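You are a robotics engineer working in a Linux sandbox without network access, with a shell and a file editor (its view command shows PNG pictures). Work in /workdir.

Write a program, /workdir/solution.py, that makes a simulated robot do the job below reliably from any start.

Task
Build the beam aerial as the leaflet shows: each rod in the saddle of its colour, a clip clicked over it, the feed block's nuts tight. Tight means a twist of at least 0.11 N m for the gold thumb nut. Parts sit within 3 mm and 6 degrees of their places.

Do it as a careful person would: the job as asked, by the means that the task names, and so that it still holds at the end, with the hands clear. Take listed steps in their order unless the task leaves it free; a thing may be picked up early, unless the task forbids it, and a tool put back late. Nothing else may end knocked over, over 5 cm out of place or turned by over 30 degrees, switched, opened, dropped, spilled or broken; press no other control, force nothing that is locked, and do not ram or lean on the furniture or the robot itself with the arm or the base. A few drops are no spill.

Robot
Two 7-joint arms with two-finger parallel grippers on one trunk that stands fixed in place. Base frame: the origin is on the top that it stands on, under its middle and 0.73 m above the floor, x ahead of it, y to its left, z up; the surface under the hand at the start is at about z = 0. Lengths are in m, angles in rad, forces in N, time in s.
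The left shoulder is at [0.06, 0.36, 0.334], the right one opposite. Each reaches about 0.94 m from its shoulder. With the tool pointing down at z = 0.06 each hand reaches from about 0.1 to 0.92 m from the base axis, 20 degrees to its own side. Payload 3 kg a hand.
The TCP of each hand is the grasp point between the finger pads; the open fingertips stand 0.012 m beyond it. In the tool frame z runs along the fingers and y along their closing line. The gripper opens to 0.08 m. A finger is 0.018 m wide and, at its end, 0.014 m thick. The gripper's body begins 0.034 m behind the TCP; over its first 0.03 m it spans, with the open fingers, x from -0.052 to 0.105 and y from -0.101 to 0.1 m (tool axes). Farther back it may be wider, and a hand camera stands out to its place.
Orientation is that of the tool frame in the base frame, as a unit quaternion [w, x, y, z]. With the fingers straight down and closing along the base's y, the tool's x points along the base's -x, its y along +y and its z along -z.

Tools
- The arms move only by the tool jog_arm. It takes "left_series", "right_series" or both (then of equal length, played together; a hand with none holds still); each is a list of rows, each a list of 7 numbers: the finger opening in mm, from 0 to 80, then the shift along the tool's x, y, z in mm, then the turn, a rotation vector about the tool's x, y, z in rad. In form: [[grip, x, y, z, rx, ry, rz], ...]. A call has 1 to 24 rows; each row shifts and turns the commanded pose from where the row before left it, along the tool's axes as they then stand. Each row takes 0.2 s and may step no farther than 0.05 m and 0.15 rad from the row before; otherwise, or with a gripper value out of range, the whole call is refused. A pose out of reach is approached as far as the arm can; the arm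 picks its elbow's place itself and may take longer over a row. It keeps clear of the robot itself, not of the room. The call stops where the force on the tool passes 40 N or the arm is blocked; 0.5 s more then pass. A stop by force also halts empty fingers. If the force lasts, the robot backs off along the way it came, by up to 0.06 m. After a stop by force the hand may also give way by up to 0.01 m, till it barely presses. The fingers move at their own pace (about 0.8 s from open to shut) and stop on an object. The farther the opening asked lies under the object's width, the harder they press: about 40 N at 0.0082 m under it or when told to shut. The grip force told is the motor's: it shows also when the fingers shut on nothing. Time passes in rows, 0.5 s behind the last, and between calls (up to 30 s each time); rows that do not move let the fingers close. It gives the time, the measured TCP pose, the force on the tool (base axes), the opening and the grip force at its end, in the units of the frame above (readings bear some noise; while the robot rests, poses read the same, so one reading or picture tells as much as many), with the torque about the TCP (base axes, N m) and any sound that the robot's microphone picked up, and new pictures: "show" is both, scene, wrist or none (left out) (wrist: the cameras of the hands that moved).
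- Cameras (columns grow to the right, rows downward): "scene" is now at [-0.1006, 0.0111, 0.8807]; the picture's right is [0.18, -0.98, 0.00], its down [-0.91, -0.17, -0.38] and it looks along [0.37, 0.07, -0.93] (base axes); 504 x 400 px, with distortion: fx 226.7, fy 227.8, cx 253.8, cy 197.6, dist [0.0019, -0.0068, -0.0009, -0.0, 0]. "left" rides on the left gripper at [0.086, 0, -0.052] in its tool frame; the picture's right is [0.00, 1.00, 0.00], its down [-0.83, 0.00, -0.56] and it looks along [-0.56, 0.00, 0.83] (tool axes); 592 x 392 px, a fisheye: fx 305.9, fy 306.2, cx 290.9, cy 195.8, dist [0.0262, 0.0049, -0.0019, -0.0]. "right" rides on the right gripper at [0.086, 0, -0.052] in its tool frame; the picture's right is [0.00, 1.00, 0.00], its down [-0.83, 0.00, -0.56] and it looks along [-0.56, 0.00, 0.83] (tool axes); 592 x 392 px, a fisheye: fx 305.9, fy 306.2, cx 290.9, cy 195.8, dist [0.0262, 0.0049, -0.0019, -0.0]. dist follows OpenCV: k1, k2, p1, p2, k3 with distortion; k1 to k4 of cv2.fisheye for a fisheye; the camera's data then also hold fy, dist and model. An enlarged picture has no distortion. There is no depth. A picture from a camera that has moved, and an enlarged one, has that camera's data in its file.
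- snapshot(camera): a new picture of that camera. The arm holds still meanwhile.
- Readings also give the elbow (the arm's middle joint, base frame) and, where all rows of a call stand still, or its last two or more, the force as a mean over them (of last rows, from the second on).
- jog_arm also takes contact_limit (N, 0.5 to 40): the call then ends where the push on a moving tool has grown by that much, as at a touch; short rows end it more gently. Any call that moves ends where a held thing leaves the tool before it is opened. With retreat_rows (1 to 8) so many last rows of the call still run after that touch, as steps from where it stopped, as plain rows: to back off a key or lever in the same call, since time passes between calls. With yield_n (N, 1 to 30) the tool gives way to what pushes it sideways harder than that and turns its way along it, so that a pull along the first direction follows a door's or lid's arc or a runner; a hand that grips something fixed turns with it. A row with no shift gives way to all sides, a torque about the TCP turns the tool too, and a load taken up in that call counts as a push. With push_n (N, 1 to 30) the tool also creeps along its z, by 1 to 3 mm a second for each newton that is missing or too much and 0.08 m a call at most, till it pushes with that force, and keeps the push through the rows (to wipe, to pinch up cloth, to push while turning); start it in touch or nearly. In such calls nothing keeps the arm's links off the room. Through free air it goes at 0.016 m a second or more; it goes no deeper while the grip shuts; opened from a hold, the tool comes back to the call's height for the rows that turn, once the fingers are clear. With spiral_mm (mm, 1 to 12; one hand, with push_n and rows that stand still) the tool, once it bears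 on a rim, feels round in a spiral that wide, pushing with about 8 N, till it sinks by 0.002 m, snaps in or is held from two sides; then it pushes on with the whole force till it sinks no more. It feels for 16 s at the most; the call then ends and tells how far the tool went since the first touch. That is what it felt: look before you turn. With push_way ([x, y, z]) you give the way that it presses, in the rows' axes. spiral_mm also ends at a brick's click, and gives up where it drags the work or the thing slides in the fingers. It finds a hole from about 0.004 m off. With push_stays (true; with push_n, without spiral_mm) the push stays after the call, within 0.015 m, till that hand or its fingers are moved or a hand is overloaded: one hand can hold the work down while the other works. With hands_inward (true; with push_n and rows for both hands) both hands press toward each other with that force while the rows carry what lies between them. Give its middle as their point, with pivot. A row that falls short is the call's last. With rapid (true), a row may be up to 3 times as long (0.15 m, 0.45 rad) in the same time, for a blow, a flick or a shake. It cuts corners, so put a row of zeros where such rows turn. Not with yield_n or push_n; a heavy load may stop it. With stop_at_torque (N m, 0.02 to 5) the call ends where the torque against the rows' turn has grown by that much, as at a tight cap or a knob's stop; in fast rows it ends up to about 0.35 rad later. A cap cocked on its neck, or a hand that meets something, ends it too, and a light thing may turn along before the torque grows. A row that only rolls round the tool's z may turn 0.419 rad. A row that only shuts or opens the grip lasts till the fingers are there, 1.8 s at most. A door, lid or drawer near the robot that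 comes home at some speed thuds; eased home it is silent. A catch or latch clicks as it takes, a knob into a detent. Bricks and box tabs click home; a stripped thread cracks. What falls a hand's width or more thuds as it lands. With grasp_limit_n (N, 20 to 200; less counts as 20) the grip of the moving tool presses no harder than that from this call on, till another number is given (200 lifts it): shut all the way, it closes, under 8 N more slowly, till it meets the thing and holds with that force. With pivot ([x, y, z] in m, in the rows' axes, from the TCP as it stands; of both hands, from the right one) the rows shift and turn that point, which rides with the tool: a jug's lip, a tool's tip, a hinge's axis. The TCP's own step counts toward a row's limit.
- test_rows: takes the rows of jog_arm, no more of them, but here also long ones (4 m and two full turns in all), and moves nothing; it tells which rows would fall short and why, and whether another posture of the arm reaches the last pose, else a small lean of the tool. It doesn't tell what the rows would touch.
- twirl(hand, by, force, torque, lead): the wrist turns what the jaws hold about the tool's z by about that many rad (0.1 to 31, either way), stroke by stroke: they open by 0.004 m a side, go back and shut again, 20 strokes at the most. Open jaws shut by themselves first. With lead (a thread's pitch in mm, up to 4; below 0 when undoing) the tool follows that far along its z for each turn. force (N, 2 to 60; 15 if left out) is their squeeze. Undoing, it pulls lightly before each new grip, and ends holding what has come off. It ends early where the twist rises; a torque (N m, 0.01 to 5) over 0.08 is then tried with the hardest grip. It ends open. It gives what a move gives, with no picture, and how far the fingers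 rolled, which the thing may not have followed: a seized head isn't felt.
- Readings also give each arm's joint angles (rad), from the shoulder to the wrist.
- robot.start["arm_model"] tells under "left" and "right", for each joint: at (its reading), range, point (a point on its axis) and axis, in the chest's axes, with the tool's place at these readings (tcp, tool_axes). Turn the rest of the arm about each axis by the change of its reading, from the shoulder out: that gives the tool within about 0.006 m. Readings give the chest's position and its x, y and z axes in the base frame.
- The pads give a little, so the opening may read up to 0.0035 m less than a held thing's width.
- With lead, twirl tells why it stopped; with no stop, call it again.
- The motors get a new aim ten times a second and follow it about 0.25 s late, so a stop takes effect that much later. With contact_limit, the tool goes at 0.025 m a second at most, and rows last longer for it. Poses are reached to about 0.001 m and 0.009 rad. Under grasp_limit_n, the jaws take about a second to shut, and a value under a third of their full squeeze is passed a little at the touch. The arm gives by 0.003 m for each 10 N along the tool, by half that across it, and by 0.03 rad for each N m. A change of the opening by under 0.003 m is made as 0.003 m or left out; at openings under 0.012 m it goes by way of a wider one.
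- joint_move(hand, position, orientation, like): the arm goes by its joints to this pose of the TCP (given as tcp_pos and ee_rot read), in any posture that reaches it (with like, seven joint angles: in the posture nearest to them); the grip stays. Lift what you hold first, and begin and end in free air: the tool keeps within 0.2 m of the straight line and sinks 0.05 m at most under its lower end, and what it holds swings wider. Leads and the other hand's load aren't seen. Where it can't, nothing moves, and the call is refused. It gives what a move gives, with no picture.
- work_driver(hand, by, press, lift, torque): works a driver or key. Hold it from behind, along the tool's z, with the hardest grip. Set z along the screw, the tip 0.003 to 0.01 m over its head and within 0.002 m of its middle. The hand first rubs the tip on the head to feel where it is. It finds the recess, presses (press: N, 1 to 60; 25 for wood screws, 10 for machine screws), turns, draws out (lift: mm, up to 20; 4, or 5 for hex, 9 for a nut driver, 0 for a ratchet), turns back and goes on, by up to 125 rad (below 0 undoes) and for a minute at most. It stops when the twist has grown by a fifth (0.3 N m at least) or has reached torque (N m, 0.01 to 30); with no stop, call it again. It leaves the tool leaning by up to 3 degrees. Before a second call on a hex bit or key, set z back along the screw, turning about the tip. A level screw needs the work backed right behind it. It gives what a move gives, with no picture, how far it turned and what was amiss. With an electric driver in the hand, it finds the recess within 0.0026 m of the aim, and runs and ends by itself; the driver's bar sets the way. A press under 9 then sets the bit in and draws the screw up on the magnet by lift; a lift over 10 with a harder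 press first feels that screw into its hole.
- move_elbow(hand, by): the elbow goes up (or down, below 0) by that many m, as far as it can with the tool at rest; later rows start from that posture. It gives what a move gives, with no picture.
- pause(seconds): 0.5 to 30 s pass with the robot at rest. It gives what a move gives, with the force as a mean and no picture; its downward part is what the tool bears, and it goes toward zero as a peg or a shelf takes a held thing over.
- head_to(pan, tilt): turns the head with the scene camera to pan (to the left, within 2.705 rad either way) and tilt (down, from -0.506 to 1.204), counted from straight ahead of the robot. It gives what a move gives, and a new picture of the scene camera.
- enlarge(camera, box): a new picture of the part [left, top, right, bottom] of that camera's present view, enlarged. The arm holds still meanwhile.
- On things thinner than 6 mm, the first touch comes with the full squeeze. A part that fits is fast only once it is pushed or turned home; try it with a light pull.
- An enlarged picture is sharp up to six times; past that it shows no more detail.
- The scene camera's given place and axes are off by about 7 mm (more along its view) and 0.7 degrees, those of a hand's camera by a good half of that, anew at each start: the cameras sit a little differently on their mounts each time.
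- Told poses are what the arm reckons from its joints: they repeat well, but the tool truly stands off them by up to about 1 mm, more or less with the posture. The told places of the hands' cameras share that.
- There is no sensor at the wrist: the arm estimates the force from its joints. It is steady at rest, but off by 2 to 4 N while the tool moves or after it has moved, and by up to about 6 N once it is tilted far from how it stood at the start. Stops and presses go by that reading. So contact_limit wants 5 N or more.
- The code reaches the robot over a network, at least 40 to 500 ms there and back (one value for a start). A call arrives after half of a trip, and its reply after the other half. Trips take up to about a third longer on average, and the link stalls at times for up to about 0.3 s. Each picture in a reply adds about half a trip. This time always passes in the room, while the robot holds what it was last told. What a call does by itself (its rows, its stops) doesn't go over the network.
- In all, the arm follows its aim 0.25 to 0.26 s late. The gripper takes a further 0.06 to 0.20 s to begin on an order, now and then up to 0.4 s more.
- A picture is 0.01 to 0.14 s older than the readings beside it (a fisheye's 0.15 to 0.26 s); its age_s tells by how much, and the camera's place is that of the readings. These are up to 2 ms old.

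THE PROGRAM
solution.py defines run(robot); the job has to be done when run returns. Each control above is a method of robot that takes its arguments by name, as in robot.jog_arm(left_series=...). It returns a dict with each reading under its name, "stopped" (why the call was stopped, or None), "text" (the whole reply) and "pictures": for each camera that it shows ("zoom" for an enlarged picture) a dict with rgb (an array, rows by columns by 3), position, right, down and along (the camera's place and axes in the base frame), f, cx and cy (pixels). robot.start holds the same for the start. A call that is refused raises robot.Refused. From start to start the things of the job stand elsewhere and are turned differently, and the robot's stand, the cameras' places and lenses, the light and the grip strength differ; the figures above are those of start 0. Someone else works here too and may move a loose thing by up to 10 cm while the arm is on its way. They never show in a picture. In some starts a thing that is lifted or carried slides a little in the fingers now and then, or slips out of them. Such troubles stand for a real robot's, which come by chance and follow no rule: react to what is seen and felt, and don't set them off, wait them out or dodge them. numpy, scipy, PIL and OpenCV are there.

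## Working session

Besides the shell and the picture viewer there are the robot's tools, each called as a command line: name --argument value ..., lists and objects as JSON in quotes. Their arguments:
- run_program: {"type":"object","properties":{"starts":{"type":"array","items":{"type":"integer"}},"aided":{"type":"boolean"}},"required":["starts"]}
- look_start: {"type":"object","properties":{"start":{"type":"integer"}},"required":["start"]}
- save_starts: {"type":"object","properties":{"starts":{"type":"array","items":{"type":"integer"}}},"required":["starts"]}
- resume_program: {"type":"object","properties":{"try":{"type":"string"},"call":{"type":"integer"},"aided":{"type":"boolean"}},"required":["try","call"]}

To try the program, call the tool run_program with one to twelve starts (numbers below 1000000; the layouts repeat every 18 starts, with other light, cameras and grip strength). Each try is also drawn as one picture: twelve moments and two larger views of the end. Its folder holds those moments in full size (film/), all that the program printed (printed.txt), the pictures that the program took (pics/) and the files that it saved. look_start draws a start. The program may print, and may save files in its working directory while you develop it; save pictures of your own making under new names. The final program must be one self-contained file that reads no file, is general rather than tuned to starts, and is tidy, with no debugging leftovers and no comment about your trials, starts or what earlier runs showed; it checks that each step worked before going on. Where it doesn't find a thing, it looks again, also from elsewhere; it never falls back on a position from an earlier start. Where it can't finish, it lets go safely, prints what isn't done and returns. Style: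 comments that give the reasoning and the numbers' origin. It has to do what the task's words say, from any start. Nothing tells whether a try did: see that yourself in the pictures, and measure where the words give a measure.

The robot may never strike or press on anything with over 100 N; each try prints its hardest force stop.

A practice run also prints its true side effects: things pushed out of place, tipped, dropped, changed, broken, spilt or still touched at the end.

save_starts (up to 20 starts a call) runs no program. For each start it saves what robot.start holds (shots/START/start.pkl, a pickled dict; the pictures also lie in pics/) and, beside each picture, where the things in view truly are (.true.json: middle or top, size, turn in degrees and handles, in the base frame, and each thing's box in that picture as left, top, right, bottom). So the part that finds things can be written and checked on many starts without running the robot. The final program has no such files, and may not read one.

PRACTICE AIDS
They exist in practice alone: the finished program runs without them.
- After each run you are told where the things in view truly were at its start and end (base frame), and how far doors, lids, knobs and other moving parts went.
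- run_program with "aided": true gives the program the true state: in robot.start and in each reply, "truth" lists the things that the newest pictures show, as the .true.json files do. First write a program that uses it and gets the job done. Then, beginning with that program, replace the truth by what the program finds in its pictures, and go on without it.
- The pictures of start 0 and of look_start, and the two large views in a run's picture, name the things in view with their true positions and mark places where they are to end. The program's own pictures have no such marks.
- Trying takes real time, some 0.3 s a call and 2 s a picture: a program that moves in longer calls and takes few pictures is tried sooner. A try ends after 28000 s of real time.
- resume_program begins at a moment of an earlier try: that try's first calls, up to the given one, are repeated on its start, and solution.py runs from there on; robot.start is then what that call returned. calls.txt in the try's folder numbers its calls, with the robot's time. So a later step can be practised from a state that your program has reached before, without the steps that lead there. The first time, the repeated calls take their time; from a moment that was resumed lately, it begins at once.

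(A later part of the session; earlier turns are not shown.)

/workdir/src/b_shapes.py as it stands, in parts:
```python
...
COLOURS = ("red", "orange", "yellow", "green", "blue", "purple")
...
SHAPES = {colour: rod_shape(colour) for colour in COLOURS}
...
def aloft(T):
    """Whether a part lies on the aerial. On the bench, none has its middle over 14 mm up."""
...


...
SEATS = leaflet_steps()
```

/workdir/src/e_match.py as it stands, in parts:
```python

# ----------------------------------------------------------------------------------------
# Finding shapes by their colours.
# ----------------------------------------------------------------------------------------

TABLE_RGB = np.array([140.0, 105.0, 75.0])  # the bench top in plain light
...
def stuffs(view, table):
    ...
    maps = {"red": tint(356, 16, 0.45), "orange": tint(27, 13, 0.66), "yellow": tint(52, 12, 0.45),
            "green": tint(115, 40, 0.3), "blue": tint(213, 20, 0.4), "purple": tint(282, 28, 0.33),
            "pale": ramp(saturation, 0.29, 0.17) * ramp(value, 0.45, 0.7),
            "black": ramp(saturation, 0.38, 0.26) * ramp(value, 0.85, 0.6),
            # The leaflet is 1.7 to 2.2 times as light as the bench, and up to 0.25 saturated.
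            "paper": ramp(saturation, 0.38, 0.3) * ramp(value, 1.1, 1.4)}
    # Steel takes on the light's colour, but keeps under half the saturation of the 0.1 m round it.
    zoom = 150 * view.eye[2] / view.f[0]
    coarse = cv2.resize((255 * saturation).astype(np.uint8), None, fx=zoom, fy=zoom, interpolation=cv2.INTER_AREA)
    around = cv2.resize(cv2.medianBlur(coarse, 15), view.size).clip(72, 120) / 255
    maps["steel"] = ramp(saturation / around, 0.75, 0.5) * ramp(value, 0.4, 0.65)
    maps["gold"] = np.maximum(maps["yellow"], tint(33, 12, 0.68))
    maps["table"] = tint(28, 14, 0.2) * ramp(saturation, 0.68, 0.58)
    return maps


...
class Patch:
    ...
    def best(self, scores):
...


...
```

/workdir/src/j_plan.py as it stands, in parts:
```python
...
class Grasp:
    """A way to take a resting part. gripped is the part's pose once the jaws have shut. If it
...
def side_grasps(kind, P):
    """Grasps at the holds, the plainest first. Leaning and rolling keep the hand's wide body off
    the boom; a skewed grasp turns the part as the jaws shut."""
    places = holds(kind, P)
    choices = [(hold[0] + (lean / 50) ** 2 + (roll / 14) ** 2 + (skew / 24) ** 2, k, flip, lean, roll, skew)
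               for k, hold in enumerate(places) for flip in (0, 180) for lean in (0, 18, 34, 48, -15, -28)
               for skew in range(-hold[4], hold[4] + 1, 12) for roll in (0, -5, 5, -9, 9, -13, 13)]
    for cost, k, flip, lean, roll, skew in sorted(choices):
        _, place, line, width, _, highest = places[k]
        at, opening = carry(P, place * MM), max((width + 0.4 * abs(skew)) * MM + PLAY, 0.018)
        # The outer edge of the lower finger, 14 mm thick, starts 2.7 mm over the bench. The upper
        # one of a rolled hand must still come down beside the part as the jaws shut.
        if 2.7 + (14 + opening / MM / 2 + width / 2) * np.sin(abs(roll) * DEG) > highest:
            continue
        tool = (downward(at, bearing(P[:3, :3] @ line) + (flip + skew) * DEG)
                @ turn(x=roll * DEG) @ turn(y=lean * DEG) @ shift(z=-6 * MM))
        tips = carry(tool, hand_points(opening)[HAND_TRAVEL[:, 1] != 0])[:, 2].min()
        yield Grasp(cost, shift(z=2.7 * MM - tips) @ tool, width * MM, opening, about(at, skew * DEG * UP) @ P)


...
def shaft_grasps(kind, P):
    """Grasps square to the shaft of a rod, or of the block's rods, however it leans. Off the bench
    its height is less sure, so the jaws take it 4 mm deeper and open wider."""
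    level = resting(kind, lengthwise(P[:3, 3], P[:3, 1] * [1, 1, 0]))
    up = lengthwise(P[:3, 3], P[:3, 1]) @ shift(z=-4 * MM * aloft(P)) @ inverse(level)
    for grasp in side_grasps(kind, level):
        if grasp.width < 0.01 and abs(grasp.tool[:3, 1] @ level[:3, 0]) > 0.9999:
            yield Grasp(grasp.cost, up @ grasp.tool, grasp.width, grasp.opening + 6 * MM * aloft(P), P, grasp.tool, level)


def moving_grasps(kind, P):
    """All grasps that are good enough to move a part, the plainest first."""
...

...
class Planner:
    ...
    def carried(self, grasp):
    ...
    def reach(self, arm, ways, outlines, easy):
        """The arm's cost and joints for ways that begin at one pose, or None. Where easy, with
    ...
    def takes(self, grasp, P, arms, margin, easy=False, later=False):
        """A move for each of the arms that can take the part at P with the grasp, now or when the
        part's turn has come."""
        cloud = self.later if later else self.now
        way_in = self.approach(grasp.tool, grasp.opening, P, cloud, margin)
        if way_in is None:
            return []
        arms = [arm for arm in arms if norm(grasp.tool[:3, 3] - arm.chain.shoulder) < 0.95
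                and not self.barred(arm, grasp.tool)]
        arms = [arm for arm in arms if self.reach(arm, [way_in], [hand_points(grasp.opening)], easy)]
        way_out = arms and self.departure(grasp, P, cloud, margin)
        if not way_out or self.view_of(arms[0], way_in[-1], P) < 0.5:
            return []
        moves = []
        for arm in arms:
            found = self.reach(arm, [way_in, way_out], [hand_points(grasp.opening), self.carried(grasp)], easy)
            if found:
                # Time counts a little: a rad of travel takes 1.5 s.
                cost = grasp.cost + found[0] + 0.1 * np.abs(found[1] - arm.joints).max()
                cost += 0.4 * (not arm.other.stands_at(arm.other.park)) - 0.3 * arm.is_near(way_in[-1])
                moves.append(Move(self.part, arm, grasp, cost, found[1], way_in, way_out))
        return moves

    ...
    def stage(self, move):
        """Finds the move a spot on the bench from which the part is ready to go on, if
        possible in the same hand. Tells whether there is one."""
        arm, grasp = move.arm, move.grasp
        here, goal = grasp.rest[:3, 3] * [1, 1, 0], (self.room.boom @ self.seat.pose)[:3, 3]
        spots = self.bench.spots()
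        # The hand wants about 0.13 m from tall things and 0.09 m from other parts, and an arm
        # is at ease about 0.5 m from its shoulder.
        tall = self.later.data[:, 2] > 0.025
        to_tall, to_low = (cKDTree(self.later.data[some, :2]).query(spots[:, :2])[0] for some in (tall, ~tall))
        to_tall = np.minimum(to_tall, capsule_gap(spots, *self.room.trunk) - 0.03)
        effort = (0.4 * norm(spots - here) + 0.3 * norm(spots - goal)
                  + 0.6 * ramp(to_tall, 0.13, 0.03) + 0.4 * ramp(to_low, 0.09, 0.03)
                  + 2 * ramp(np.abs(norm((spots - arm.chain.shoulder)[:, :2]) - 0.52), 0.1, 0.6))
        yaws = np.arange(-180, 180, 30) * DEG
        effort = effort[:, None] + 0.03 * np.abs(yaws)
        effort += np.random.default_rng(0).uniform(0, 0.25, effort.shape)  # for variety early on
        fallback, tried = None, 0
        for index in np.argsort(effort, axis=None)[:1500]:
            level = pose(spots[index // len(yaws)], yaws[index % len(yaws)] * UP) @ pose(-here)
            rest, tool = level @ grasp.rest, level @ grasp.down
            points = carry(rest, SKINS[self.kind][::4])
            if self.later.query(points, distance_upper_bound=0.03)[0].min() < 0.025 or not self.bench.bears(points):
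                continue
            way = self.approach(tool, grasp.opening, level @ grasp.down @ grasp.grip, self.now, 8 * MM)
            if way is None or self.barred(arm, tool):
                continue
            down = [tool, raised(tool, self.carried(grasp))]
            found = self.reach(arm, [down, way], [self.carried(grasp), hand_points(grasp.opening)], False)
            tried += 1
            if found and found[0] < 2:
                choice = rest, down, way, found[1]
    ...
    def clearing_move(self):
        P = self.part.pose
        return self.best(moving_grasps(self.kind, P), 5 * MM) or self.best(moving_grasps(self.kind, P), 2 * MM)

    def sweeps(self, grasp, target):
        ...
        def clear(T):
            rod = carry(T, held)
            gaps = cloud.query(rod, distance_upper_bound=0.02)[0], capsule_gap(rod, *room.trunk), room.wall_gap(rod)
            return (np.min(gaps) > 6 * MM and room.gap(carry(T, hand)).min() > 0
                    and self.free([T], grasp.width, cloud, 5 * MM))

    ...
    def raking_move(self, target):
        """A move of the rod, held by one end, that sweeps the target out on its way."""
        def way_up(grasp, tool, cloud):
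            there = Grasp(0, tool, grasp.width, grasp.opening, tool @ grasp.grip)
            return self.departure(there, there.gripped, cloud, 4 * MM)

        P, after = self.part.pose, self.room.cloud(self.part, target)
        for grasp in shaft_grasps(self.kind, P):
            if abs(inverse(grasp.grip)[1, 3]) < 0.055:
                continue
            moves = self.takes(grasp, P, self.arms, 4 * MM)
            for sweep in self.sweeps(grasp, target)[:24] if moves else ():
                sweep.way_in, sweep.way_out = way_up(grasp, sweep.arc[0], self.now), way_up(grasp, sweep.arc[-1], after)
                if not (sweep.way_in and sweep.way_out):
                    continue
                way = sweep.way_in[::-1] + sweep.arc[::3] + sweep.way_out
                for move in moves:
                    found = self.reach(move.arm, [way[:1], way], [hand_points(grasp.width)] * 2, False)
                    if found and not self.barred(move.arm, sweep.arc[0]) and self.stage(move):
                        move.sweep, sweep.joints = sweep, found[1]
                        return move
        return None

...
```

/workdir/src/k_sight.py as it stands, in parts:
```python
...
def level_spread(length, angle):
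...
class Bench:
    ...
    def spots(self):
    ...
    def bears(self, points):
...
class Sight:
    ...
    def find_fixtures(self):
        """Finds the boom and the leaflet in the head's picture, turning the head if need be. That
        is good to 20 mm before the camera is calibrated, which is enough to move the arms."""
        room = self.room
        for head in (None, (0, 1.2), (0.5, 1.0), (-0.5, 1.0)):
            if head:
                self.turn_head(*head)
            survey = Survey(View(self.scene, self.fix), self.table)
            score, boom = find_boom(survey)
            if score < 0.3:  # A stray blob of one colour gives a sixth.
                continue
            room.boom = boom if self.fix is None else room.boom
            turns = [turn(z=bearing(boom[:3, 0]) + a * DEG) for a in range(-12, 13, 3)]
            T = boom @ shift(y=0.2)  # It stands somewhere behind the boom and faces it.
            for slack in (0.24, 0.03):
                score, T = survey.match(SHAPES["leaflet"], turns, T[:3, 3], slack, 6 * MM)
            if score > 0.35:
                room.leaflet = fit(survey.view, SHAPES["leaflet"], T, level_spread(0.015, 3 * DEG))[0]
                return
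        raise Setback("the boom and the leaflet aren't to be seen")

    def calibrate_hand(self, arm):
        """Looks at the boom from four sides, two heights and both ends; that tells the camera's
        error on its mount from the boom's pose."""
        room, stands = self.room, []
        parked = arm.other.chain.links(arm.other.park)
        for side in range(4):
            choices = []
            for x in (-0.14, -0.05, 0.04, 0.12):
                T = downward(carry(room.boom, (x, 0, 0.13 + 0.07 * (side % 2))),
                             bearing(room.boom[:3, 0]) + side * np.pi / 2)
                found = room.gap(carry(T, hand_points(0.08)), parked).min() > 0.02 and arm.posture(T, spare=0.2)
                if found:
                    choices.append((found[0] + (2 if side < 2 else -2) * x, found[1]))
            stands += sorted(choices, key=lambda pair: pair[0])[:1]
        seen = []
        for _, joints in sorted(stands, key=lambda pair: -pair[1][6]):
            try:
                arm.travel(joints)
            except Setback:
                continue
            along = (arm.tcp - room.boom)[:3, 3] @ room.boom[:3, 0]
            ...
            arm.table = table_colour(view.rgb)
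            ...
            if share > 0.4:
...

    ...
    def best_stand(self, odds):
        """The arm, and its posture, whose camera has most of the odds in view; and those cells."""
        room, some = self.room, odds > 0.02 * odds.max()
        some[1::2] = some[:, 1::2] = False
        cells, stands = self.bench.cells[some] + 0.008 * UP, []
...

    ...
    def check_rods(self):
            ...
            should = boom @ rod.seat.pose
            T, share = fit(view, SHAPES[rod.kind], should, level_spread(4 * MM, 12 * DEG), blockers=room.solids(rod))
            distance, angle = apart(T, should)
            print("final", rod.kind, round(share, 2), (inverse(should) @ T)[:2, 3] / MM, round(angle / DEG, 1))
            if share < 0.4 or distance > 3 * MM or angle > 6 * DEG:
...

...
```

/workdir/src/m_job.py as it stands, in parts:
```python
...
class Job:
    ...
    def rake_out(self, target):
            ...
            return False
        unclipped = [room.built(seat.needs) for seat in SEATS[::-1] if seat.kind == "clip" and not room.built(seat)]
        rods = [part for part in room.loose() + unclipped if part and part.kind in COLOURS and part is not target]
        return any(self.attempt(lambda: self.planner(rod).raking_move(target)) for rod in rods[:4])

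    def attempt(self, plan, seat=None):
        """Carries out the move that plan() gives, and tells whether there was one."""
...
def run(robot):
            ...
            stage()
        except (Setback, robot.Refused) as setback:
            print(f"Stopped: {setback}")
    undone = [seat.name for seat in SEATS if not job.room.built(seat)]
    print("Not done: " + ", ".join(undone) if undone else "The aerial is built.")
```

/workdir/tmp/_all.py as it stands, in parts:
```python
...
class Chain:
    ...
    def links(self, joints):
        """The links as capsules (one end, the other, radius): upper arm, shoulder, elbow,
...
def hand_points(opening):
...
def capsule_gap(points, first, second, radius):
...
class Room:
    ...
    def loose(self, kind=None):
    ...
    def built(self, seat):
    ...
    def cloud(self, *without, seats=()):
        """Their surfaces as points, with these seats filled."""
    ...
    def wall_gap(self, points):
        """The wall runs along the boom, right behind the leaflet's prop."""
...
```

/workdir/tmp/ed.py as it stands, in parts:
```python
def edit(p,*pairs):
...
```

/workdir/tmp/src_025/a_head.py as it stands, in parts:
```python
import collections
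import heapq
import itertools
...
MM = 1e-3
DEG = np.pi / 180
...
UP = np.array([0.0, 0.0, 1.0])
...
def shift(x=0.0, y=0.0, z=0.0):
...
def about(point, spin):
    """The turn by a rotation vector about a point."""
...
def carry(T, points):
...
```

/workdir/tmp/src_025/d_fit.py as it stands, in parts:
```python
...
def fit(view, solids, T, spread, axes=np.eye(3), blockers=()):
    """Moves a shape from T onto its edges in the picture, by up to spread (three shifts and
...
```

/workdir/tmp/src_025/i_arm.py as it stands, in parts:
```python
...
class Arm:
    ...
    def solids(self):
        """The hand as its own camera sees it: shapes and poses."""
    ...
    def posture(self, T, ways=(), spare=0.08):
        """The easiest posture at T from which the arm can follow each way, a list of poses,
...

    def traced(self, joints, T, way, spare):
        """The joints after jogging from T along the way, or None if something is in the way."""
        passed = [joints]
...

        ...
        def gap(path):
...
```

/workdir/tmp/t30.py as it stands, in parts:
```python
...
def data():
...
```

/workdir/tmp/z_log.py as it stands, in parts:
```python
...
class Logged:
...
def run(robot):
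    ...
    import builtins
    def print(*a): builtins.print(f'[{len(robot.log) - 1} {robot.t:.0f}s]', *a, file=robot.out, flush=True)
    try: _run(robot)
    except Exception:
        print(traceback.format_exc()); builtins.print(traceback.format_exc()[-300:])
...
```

```bash
cd /workdir; cp -r src tmp/src_038; cd tmp; cat > e70.py <<'EOF'
from ed import *
edit('a_head.py', ('import collections\n', '''"""Builds the beam aerial in the leaflet's order: feed block, nuts, rods, clips.

The boom, whose shape is known, calibrates all three cameras. The parts are found by their colours
and edges. One arm works at a time while the other is parked. Each part is measured from close by
before it is taken, and again in the fingers over its seat; it is lowered by touch and checked in a
last picture. Whatever goes wrong raises a Setback, and the step is planned anew from what is seen.
"""

import collections
'''))
edit('e_match.py',
 ('''    coarse = cv2.resize((255 * saturation).astype(np.uint8), None, fx=zoom, fy=zoom, interpolation=cv2.INTER_AREA)
''', '''    coarse = cv2.resize((255 * saturation).astype(np.uint8), None, fx=zoom, fy=zoom,
                        interpolation=cv2.INTER_AREA)
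'''),
 ('''
# ----------------------------------------------------------------------------------------
# Finding shapes by their colours.''', '''

# ----------------------------------------------------------------------------------------
# Finding shapes by their colours.'''))
edit('j_plan.py',
 ('''        yield Grasp(cost, shift(z=2.7 * MM - tips) @ tool, width * MM, opening, about(at, skew * DEG * UP) @ P)
''', '''        tool = shift(z=2.7 * MM - tips) @ tool
        yield Grasp(cost, tool, width * MM, opening, about(at, skew * DEG * UP) @ P)
'''),
 ('''            yield Grasp(grasp.cost, up @ grasp.tool, grasp.width, grasp.opening + 6 * MM * aloft(P), P, grasp.tool, level)
''', '''            opening = grasp.opening + 6 * MM * aloft(P)
            yield Grasp(grasp.cost, up @ grasp.tool, grasp.width, opening, P, grasp.tool, level)
'''),
 ('''        moves = []
        for arm in arms:
            found = self.reach(arm, [way_in, way_out], [hand_points(grasp.opening), self.carried(grasp)], easy)
''', '''        moves, outlines = [], [hand_points(grasp.opening), self.carried(grasp)]
        for arm in arms:
            found = self.reach(arm, [way_in, way_out], outlines, easy)
'''),
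 ('''        to_tall, to_low = (cKDTree(self.later.data[some, :2]).query(spots[:, :2])[0] for some in (tall, ~tall))
''', '''        to_tall, to_low = (cKDTree(self.later.data[some, :2]).query(spots[:, :2])[0]
                           for some in (tall, ~tall))
'''),
 ('''            if self.later.query(points, distance_upper_bound=0.03)[0].min() < 0.025 or not self.bench.bears(points):
''', '''            gap = self.later.query(points, distance_upper_bound=0.03)[0].min()
            if gap < 0.025 or not self.bench.bears(points):
'''),
 ('''        P = self.part.pose
        return self.best(moving_grasps(self.kind, P), 5 * MM) or self.best(moving_grasps(self.kind, P), 2 * MM)
''', '''        return (self.best(moving_grasps(self.kind, self.part.pose), 5 * MM)
                or self.best(moving_grasps(self.kind, self.part.pose), 2 * MM))
'''),
 ('''            gaps = cloud.query(rod, distance_upper_bound=0.02)[0], capsule_gap(rod, *room.trunk), room.wall_gap(rod)
''', '''            gaps = (cloud.query(rod, distance_upper_bound=0.02)[0], capsule_gap(rod, *room.trunk),
                    room.wall_gap(rod))
'''),
 ('''                sweep.way_in, sweep.way_out = way_up(grasp, sweep.arc[0], self.now), way_up(grasp, sweep.arc[-1], after)
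''', '''                sweep.way_in = way_up(grasp, sweep.arc[0], self.now)
                sweep.way_out = way_up(grasp, sweep.arc[-1], after)
'''))
edit('i_arm.py',
 ('''    def traced(self, joints, T, way, spare):
''', '''    def viewpoint(self, T, spare):
        """As posture, for the open hand at T, which has to be well clear of the big things too."""
        parked = self.other.chain.links(self.other.park)
        clear = self.room.gap(carry(T, hand_points(0.08)), parked).min() > 0.02
        return self.posture(T, spare=spare) if clear else None

    def traced(self, joints, T, way, spare):
'''))
edit('k_sight.py',
 ('''        room, stands = self.room, []
        parked = arm.other.chain.links(arm.other.park)
''', '''        room, stands = self.room, []
'''),
 ('''                found = room.gap(carry(T, hand_points(0.08)), parked).min() > 0.02 and arm.posture(T, spare=0.2)
''', '''                found = arm.viewpoint(T, spare=0.2)
'''),
 ('''                parked = arm.other.chain.links(arm.other.park)
                found = room.gap(carry(T, hand_points(0.08)), parked).min() > 0.02 and arm.posture(T, spare=0.15)
''', '''                found = arm.viewpoint(T, spare=0.15)
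'''),
 ('''            T, share = fit(view, SHAPES[rod.kind], should, level_spread(4 * MM, 12 * DEG), blockers=room.solids(rod))
''', '''            T, share = fit(view, SHAPES[rod.kind], should, level_spread(4 * MM, 12 * DEG),
                           blockers=room.solids(rod))
'''),
 ('''        room, some = self.room, odds > 0.02 * odds.max()
''', '''        room, some = self.room, odds > 0.02 * odds.max()
'''))
edit('m_job.py',
 ('''        unclipped = [room.built(seat.needs) for seat in SEATS[::-1] if seat.kind == "clip" and not room.built(seat)]
        rods = [part for part in room.loose() + unclipped if part and part.kind in COLOURS and part is not target]
''', '''        unclipped = [room.built(seat.needs) for seat in SEATS[::-1]
                     if seat.kind == "clip" and not room.built(seat)]
        rods = [part for part in room.loose() + unclipped
                if part and part.kind in COLOURS and part is not target]
'''))
EOF
python3 e70.py; cd ..; head -5 src/d_fit.py | cat -A | cut -c1-60; tail -3 src/c_view.py | cat -A | cut -c1-60; awk 'length>110 && !/print\("/ {print FILENAME":"FNR": "$0}' src/*.py
```

```text
$
EDGE = 0.07  # Grain changes the log colour by about 0.02, a
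$
$
def nudged(T, axes, step):$
    outward = view.project(carry(T, points + 0.2 * MM * side
    normals *= np.where((normals * outward).sum(1) < 0, -1, 
    return points, normals, outline$
```

```bash
cd /workdir/tmp; cat > e71.py <<'EOF'
from ed import *
edit('m_job.py', ('''        except (Setback, robot.Refused) as setback:
            print(f"Stopped: {setback}")
''', '''        except Exception as trouble:  # Whatever it is, the hands still have to let go and get clear.
            print(f"Stopped: {trouble}")
'''))
edit('k_sight.py', ('''            if score > 0.35:
                room.leaflet''', '''            if score > 0.3:
                room.leaflet'''))
edit('/workdir/tmp/z_log.py', ('''    def print(*a): builtins.print(''', '''    def print(*a):
        if str(a[0]).startswith('Stopped'): a += (traceback.format_exc(),); builtins.print(a[0])
        builtins.print('''))
EOF
python3 e71.py
cat > final.sh <<'EOF'
#!/bin/sh
# The final build: src without the practice prints.
cd /workdir; cat src/*.py | grep -vP '^\s*print\("(?!Not done)' > solution.py; python3 -c "import ast;ast.parse(open('solution.py').read())" && wc -l solution.py; grep -n 'print(' solution.py
EOF
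chmod +x final.sh; ./final.sh; cd ..; python3 - <<'EOF'
import ast,collections,re
s=open('solution.py').read(); t=ast.parse(s)
names=collections.Counter(re.findall(r'[A-Za-z_]\w*',s))
for n in ast.walk(t):
    if isinstance(n,(ast.FunctionDef,ast.ClassDef)) and names[n.name]<2: print('unused def',n.name)
    if isinstance(n,ast.Attribute) and isinstance(n.ctx,ast.Store) and names[n.attr]<2: print('unused attr',n.attr)
    if isinstance(n,ast.FunctionDef):
        st={x.id for x in ast.walk(n) if isinstance(x,ast.Name) and isinstance(x.ctx,ast.Store)}|{a.arg for a in n.args.args}
        ld={x.id for x in ast.walk(n) if isinstance(x,ast.Name) and isinstance(x.ctx,ast.Load)}
        if st-ld-{'_','self'}: print(n.name,st-ld)
for n in t.body:
    if isinstance(n,ast.Assign):
        for x in ast.walk(n.targets[0]):
            if isinstance(x,ast.Name) and names[x.id]<2: print('unused const',x.id)
print(max(map(len,s.splitlines())))
EOF
tmp/mk.sh tmp/z_log.py
```

```text
2668 solution.py
2650:                print(f"{seat.name}: {setback}")
2666:            print(f"Stopped: {trouble}")
2668:    print("Not done: " + ", ".join(undone) if undone else "The aerial is built.")
unused def run
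unused const SIZE
110
2723 solution.py
```

```bash
cd /workdir; grep -n "SIZE" src/*.py tmp/*.py | head -5; sed -i '/^SIZE = {kind: np.ptp/d' src/j_plan.py; tmp/mk.sh tmp/z_log.py
```

```text
src/j_plan.py:9:SIZE = {kind: np.ptp(corners, axis=0) for kind, corners in CORNERS.items()}
tmp/_all.py:1357:SIZE = {kind: np.ptp(corners, axis=0) for kind, corners in CORNERS.items()}
tmp/solution_017.py:1159:SIZE = {kind: np.ptp(corners, axis=0) for kind, corners in CORNERS.items()}
tmp/solution_017.py:1221:        holds = [(0.3 * k, 0 * x, P[:3, k], SIZE[kind][k] / MM, 24, 16)
2722 solution.py
```

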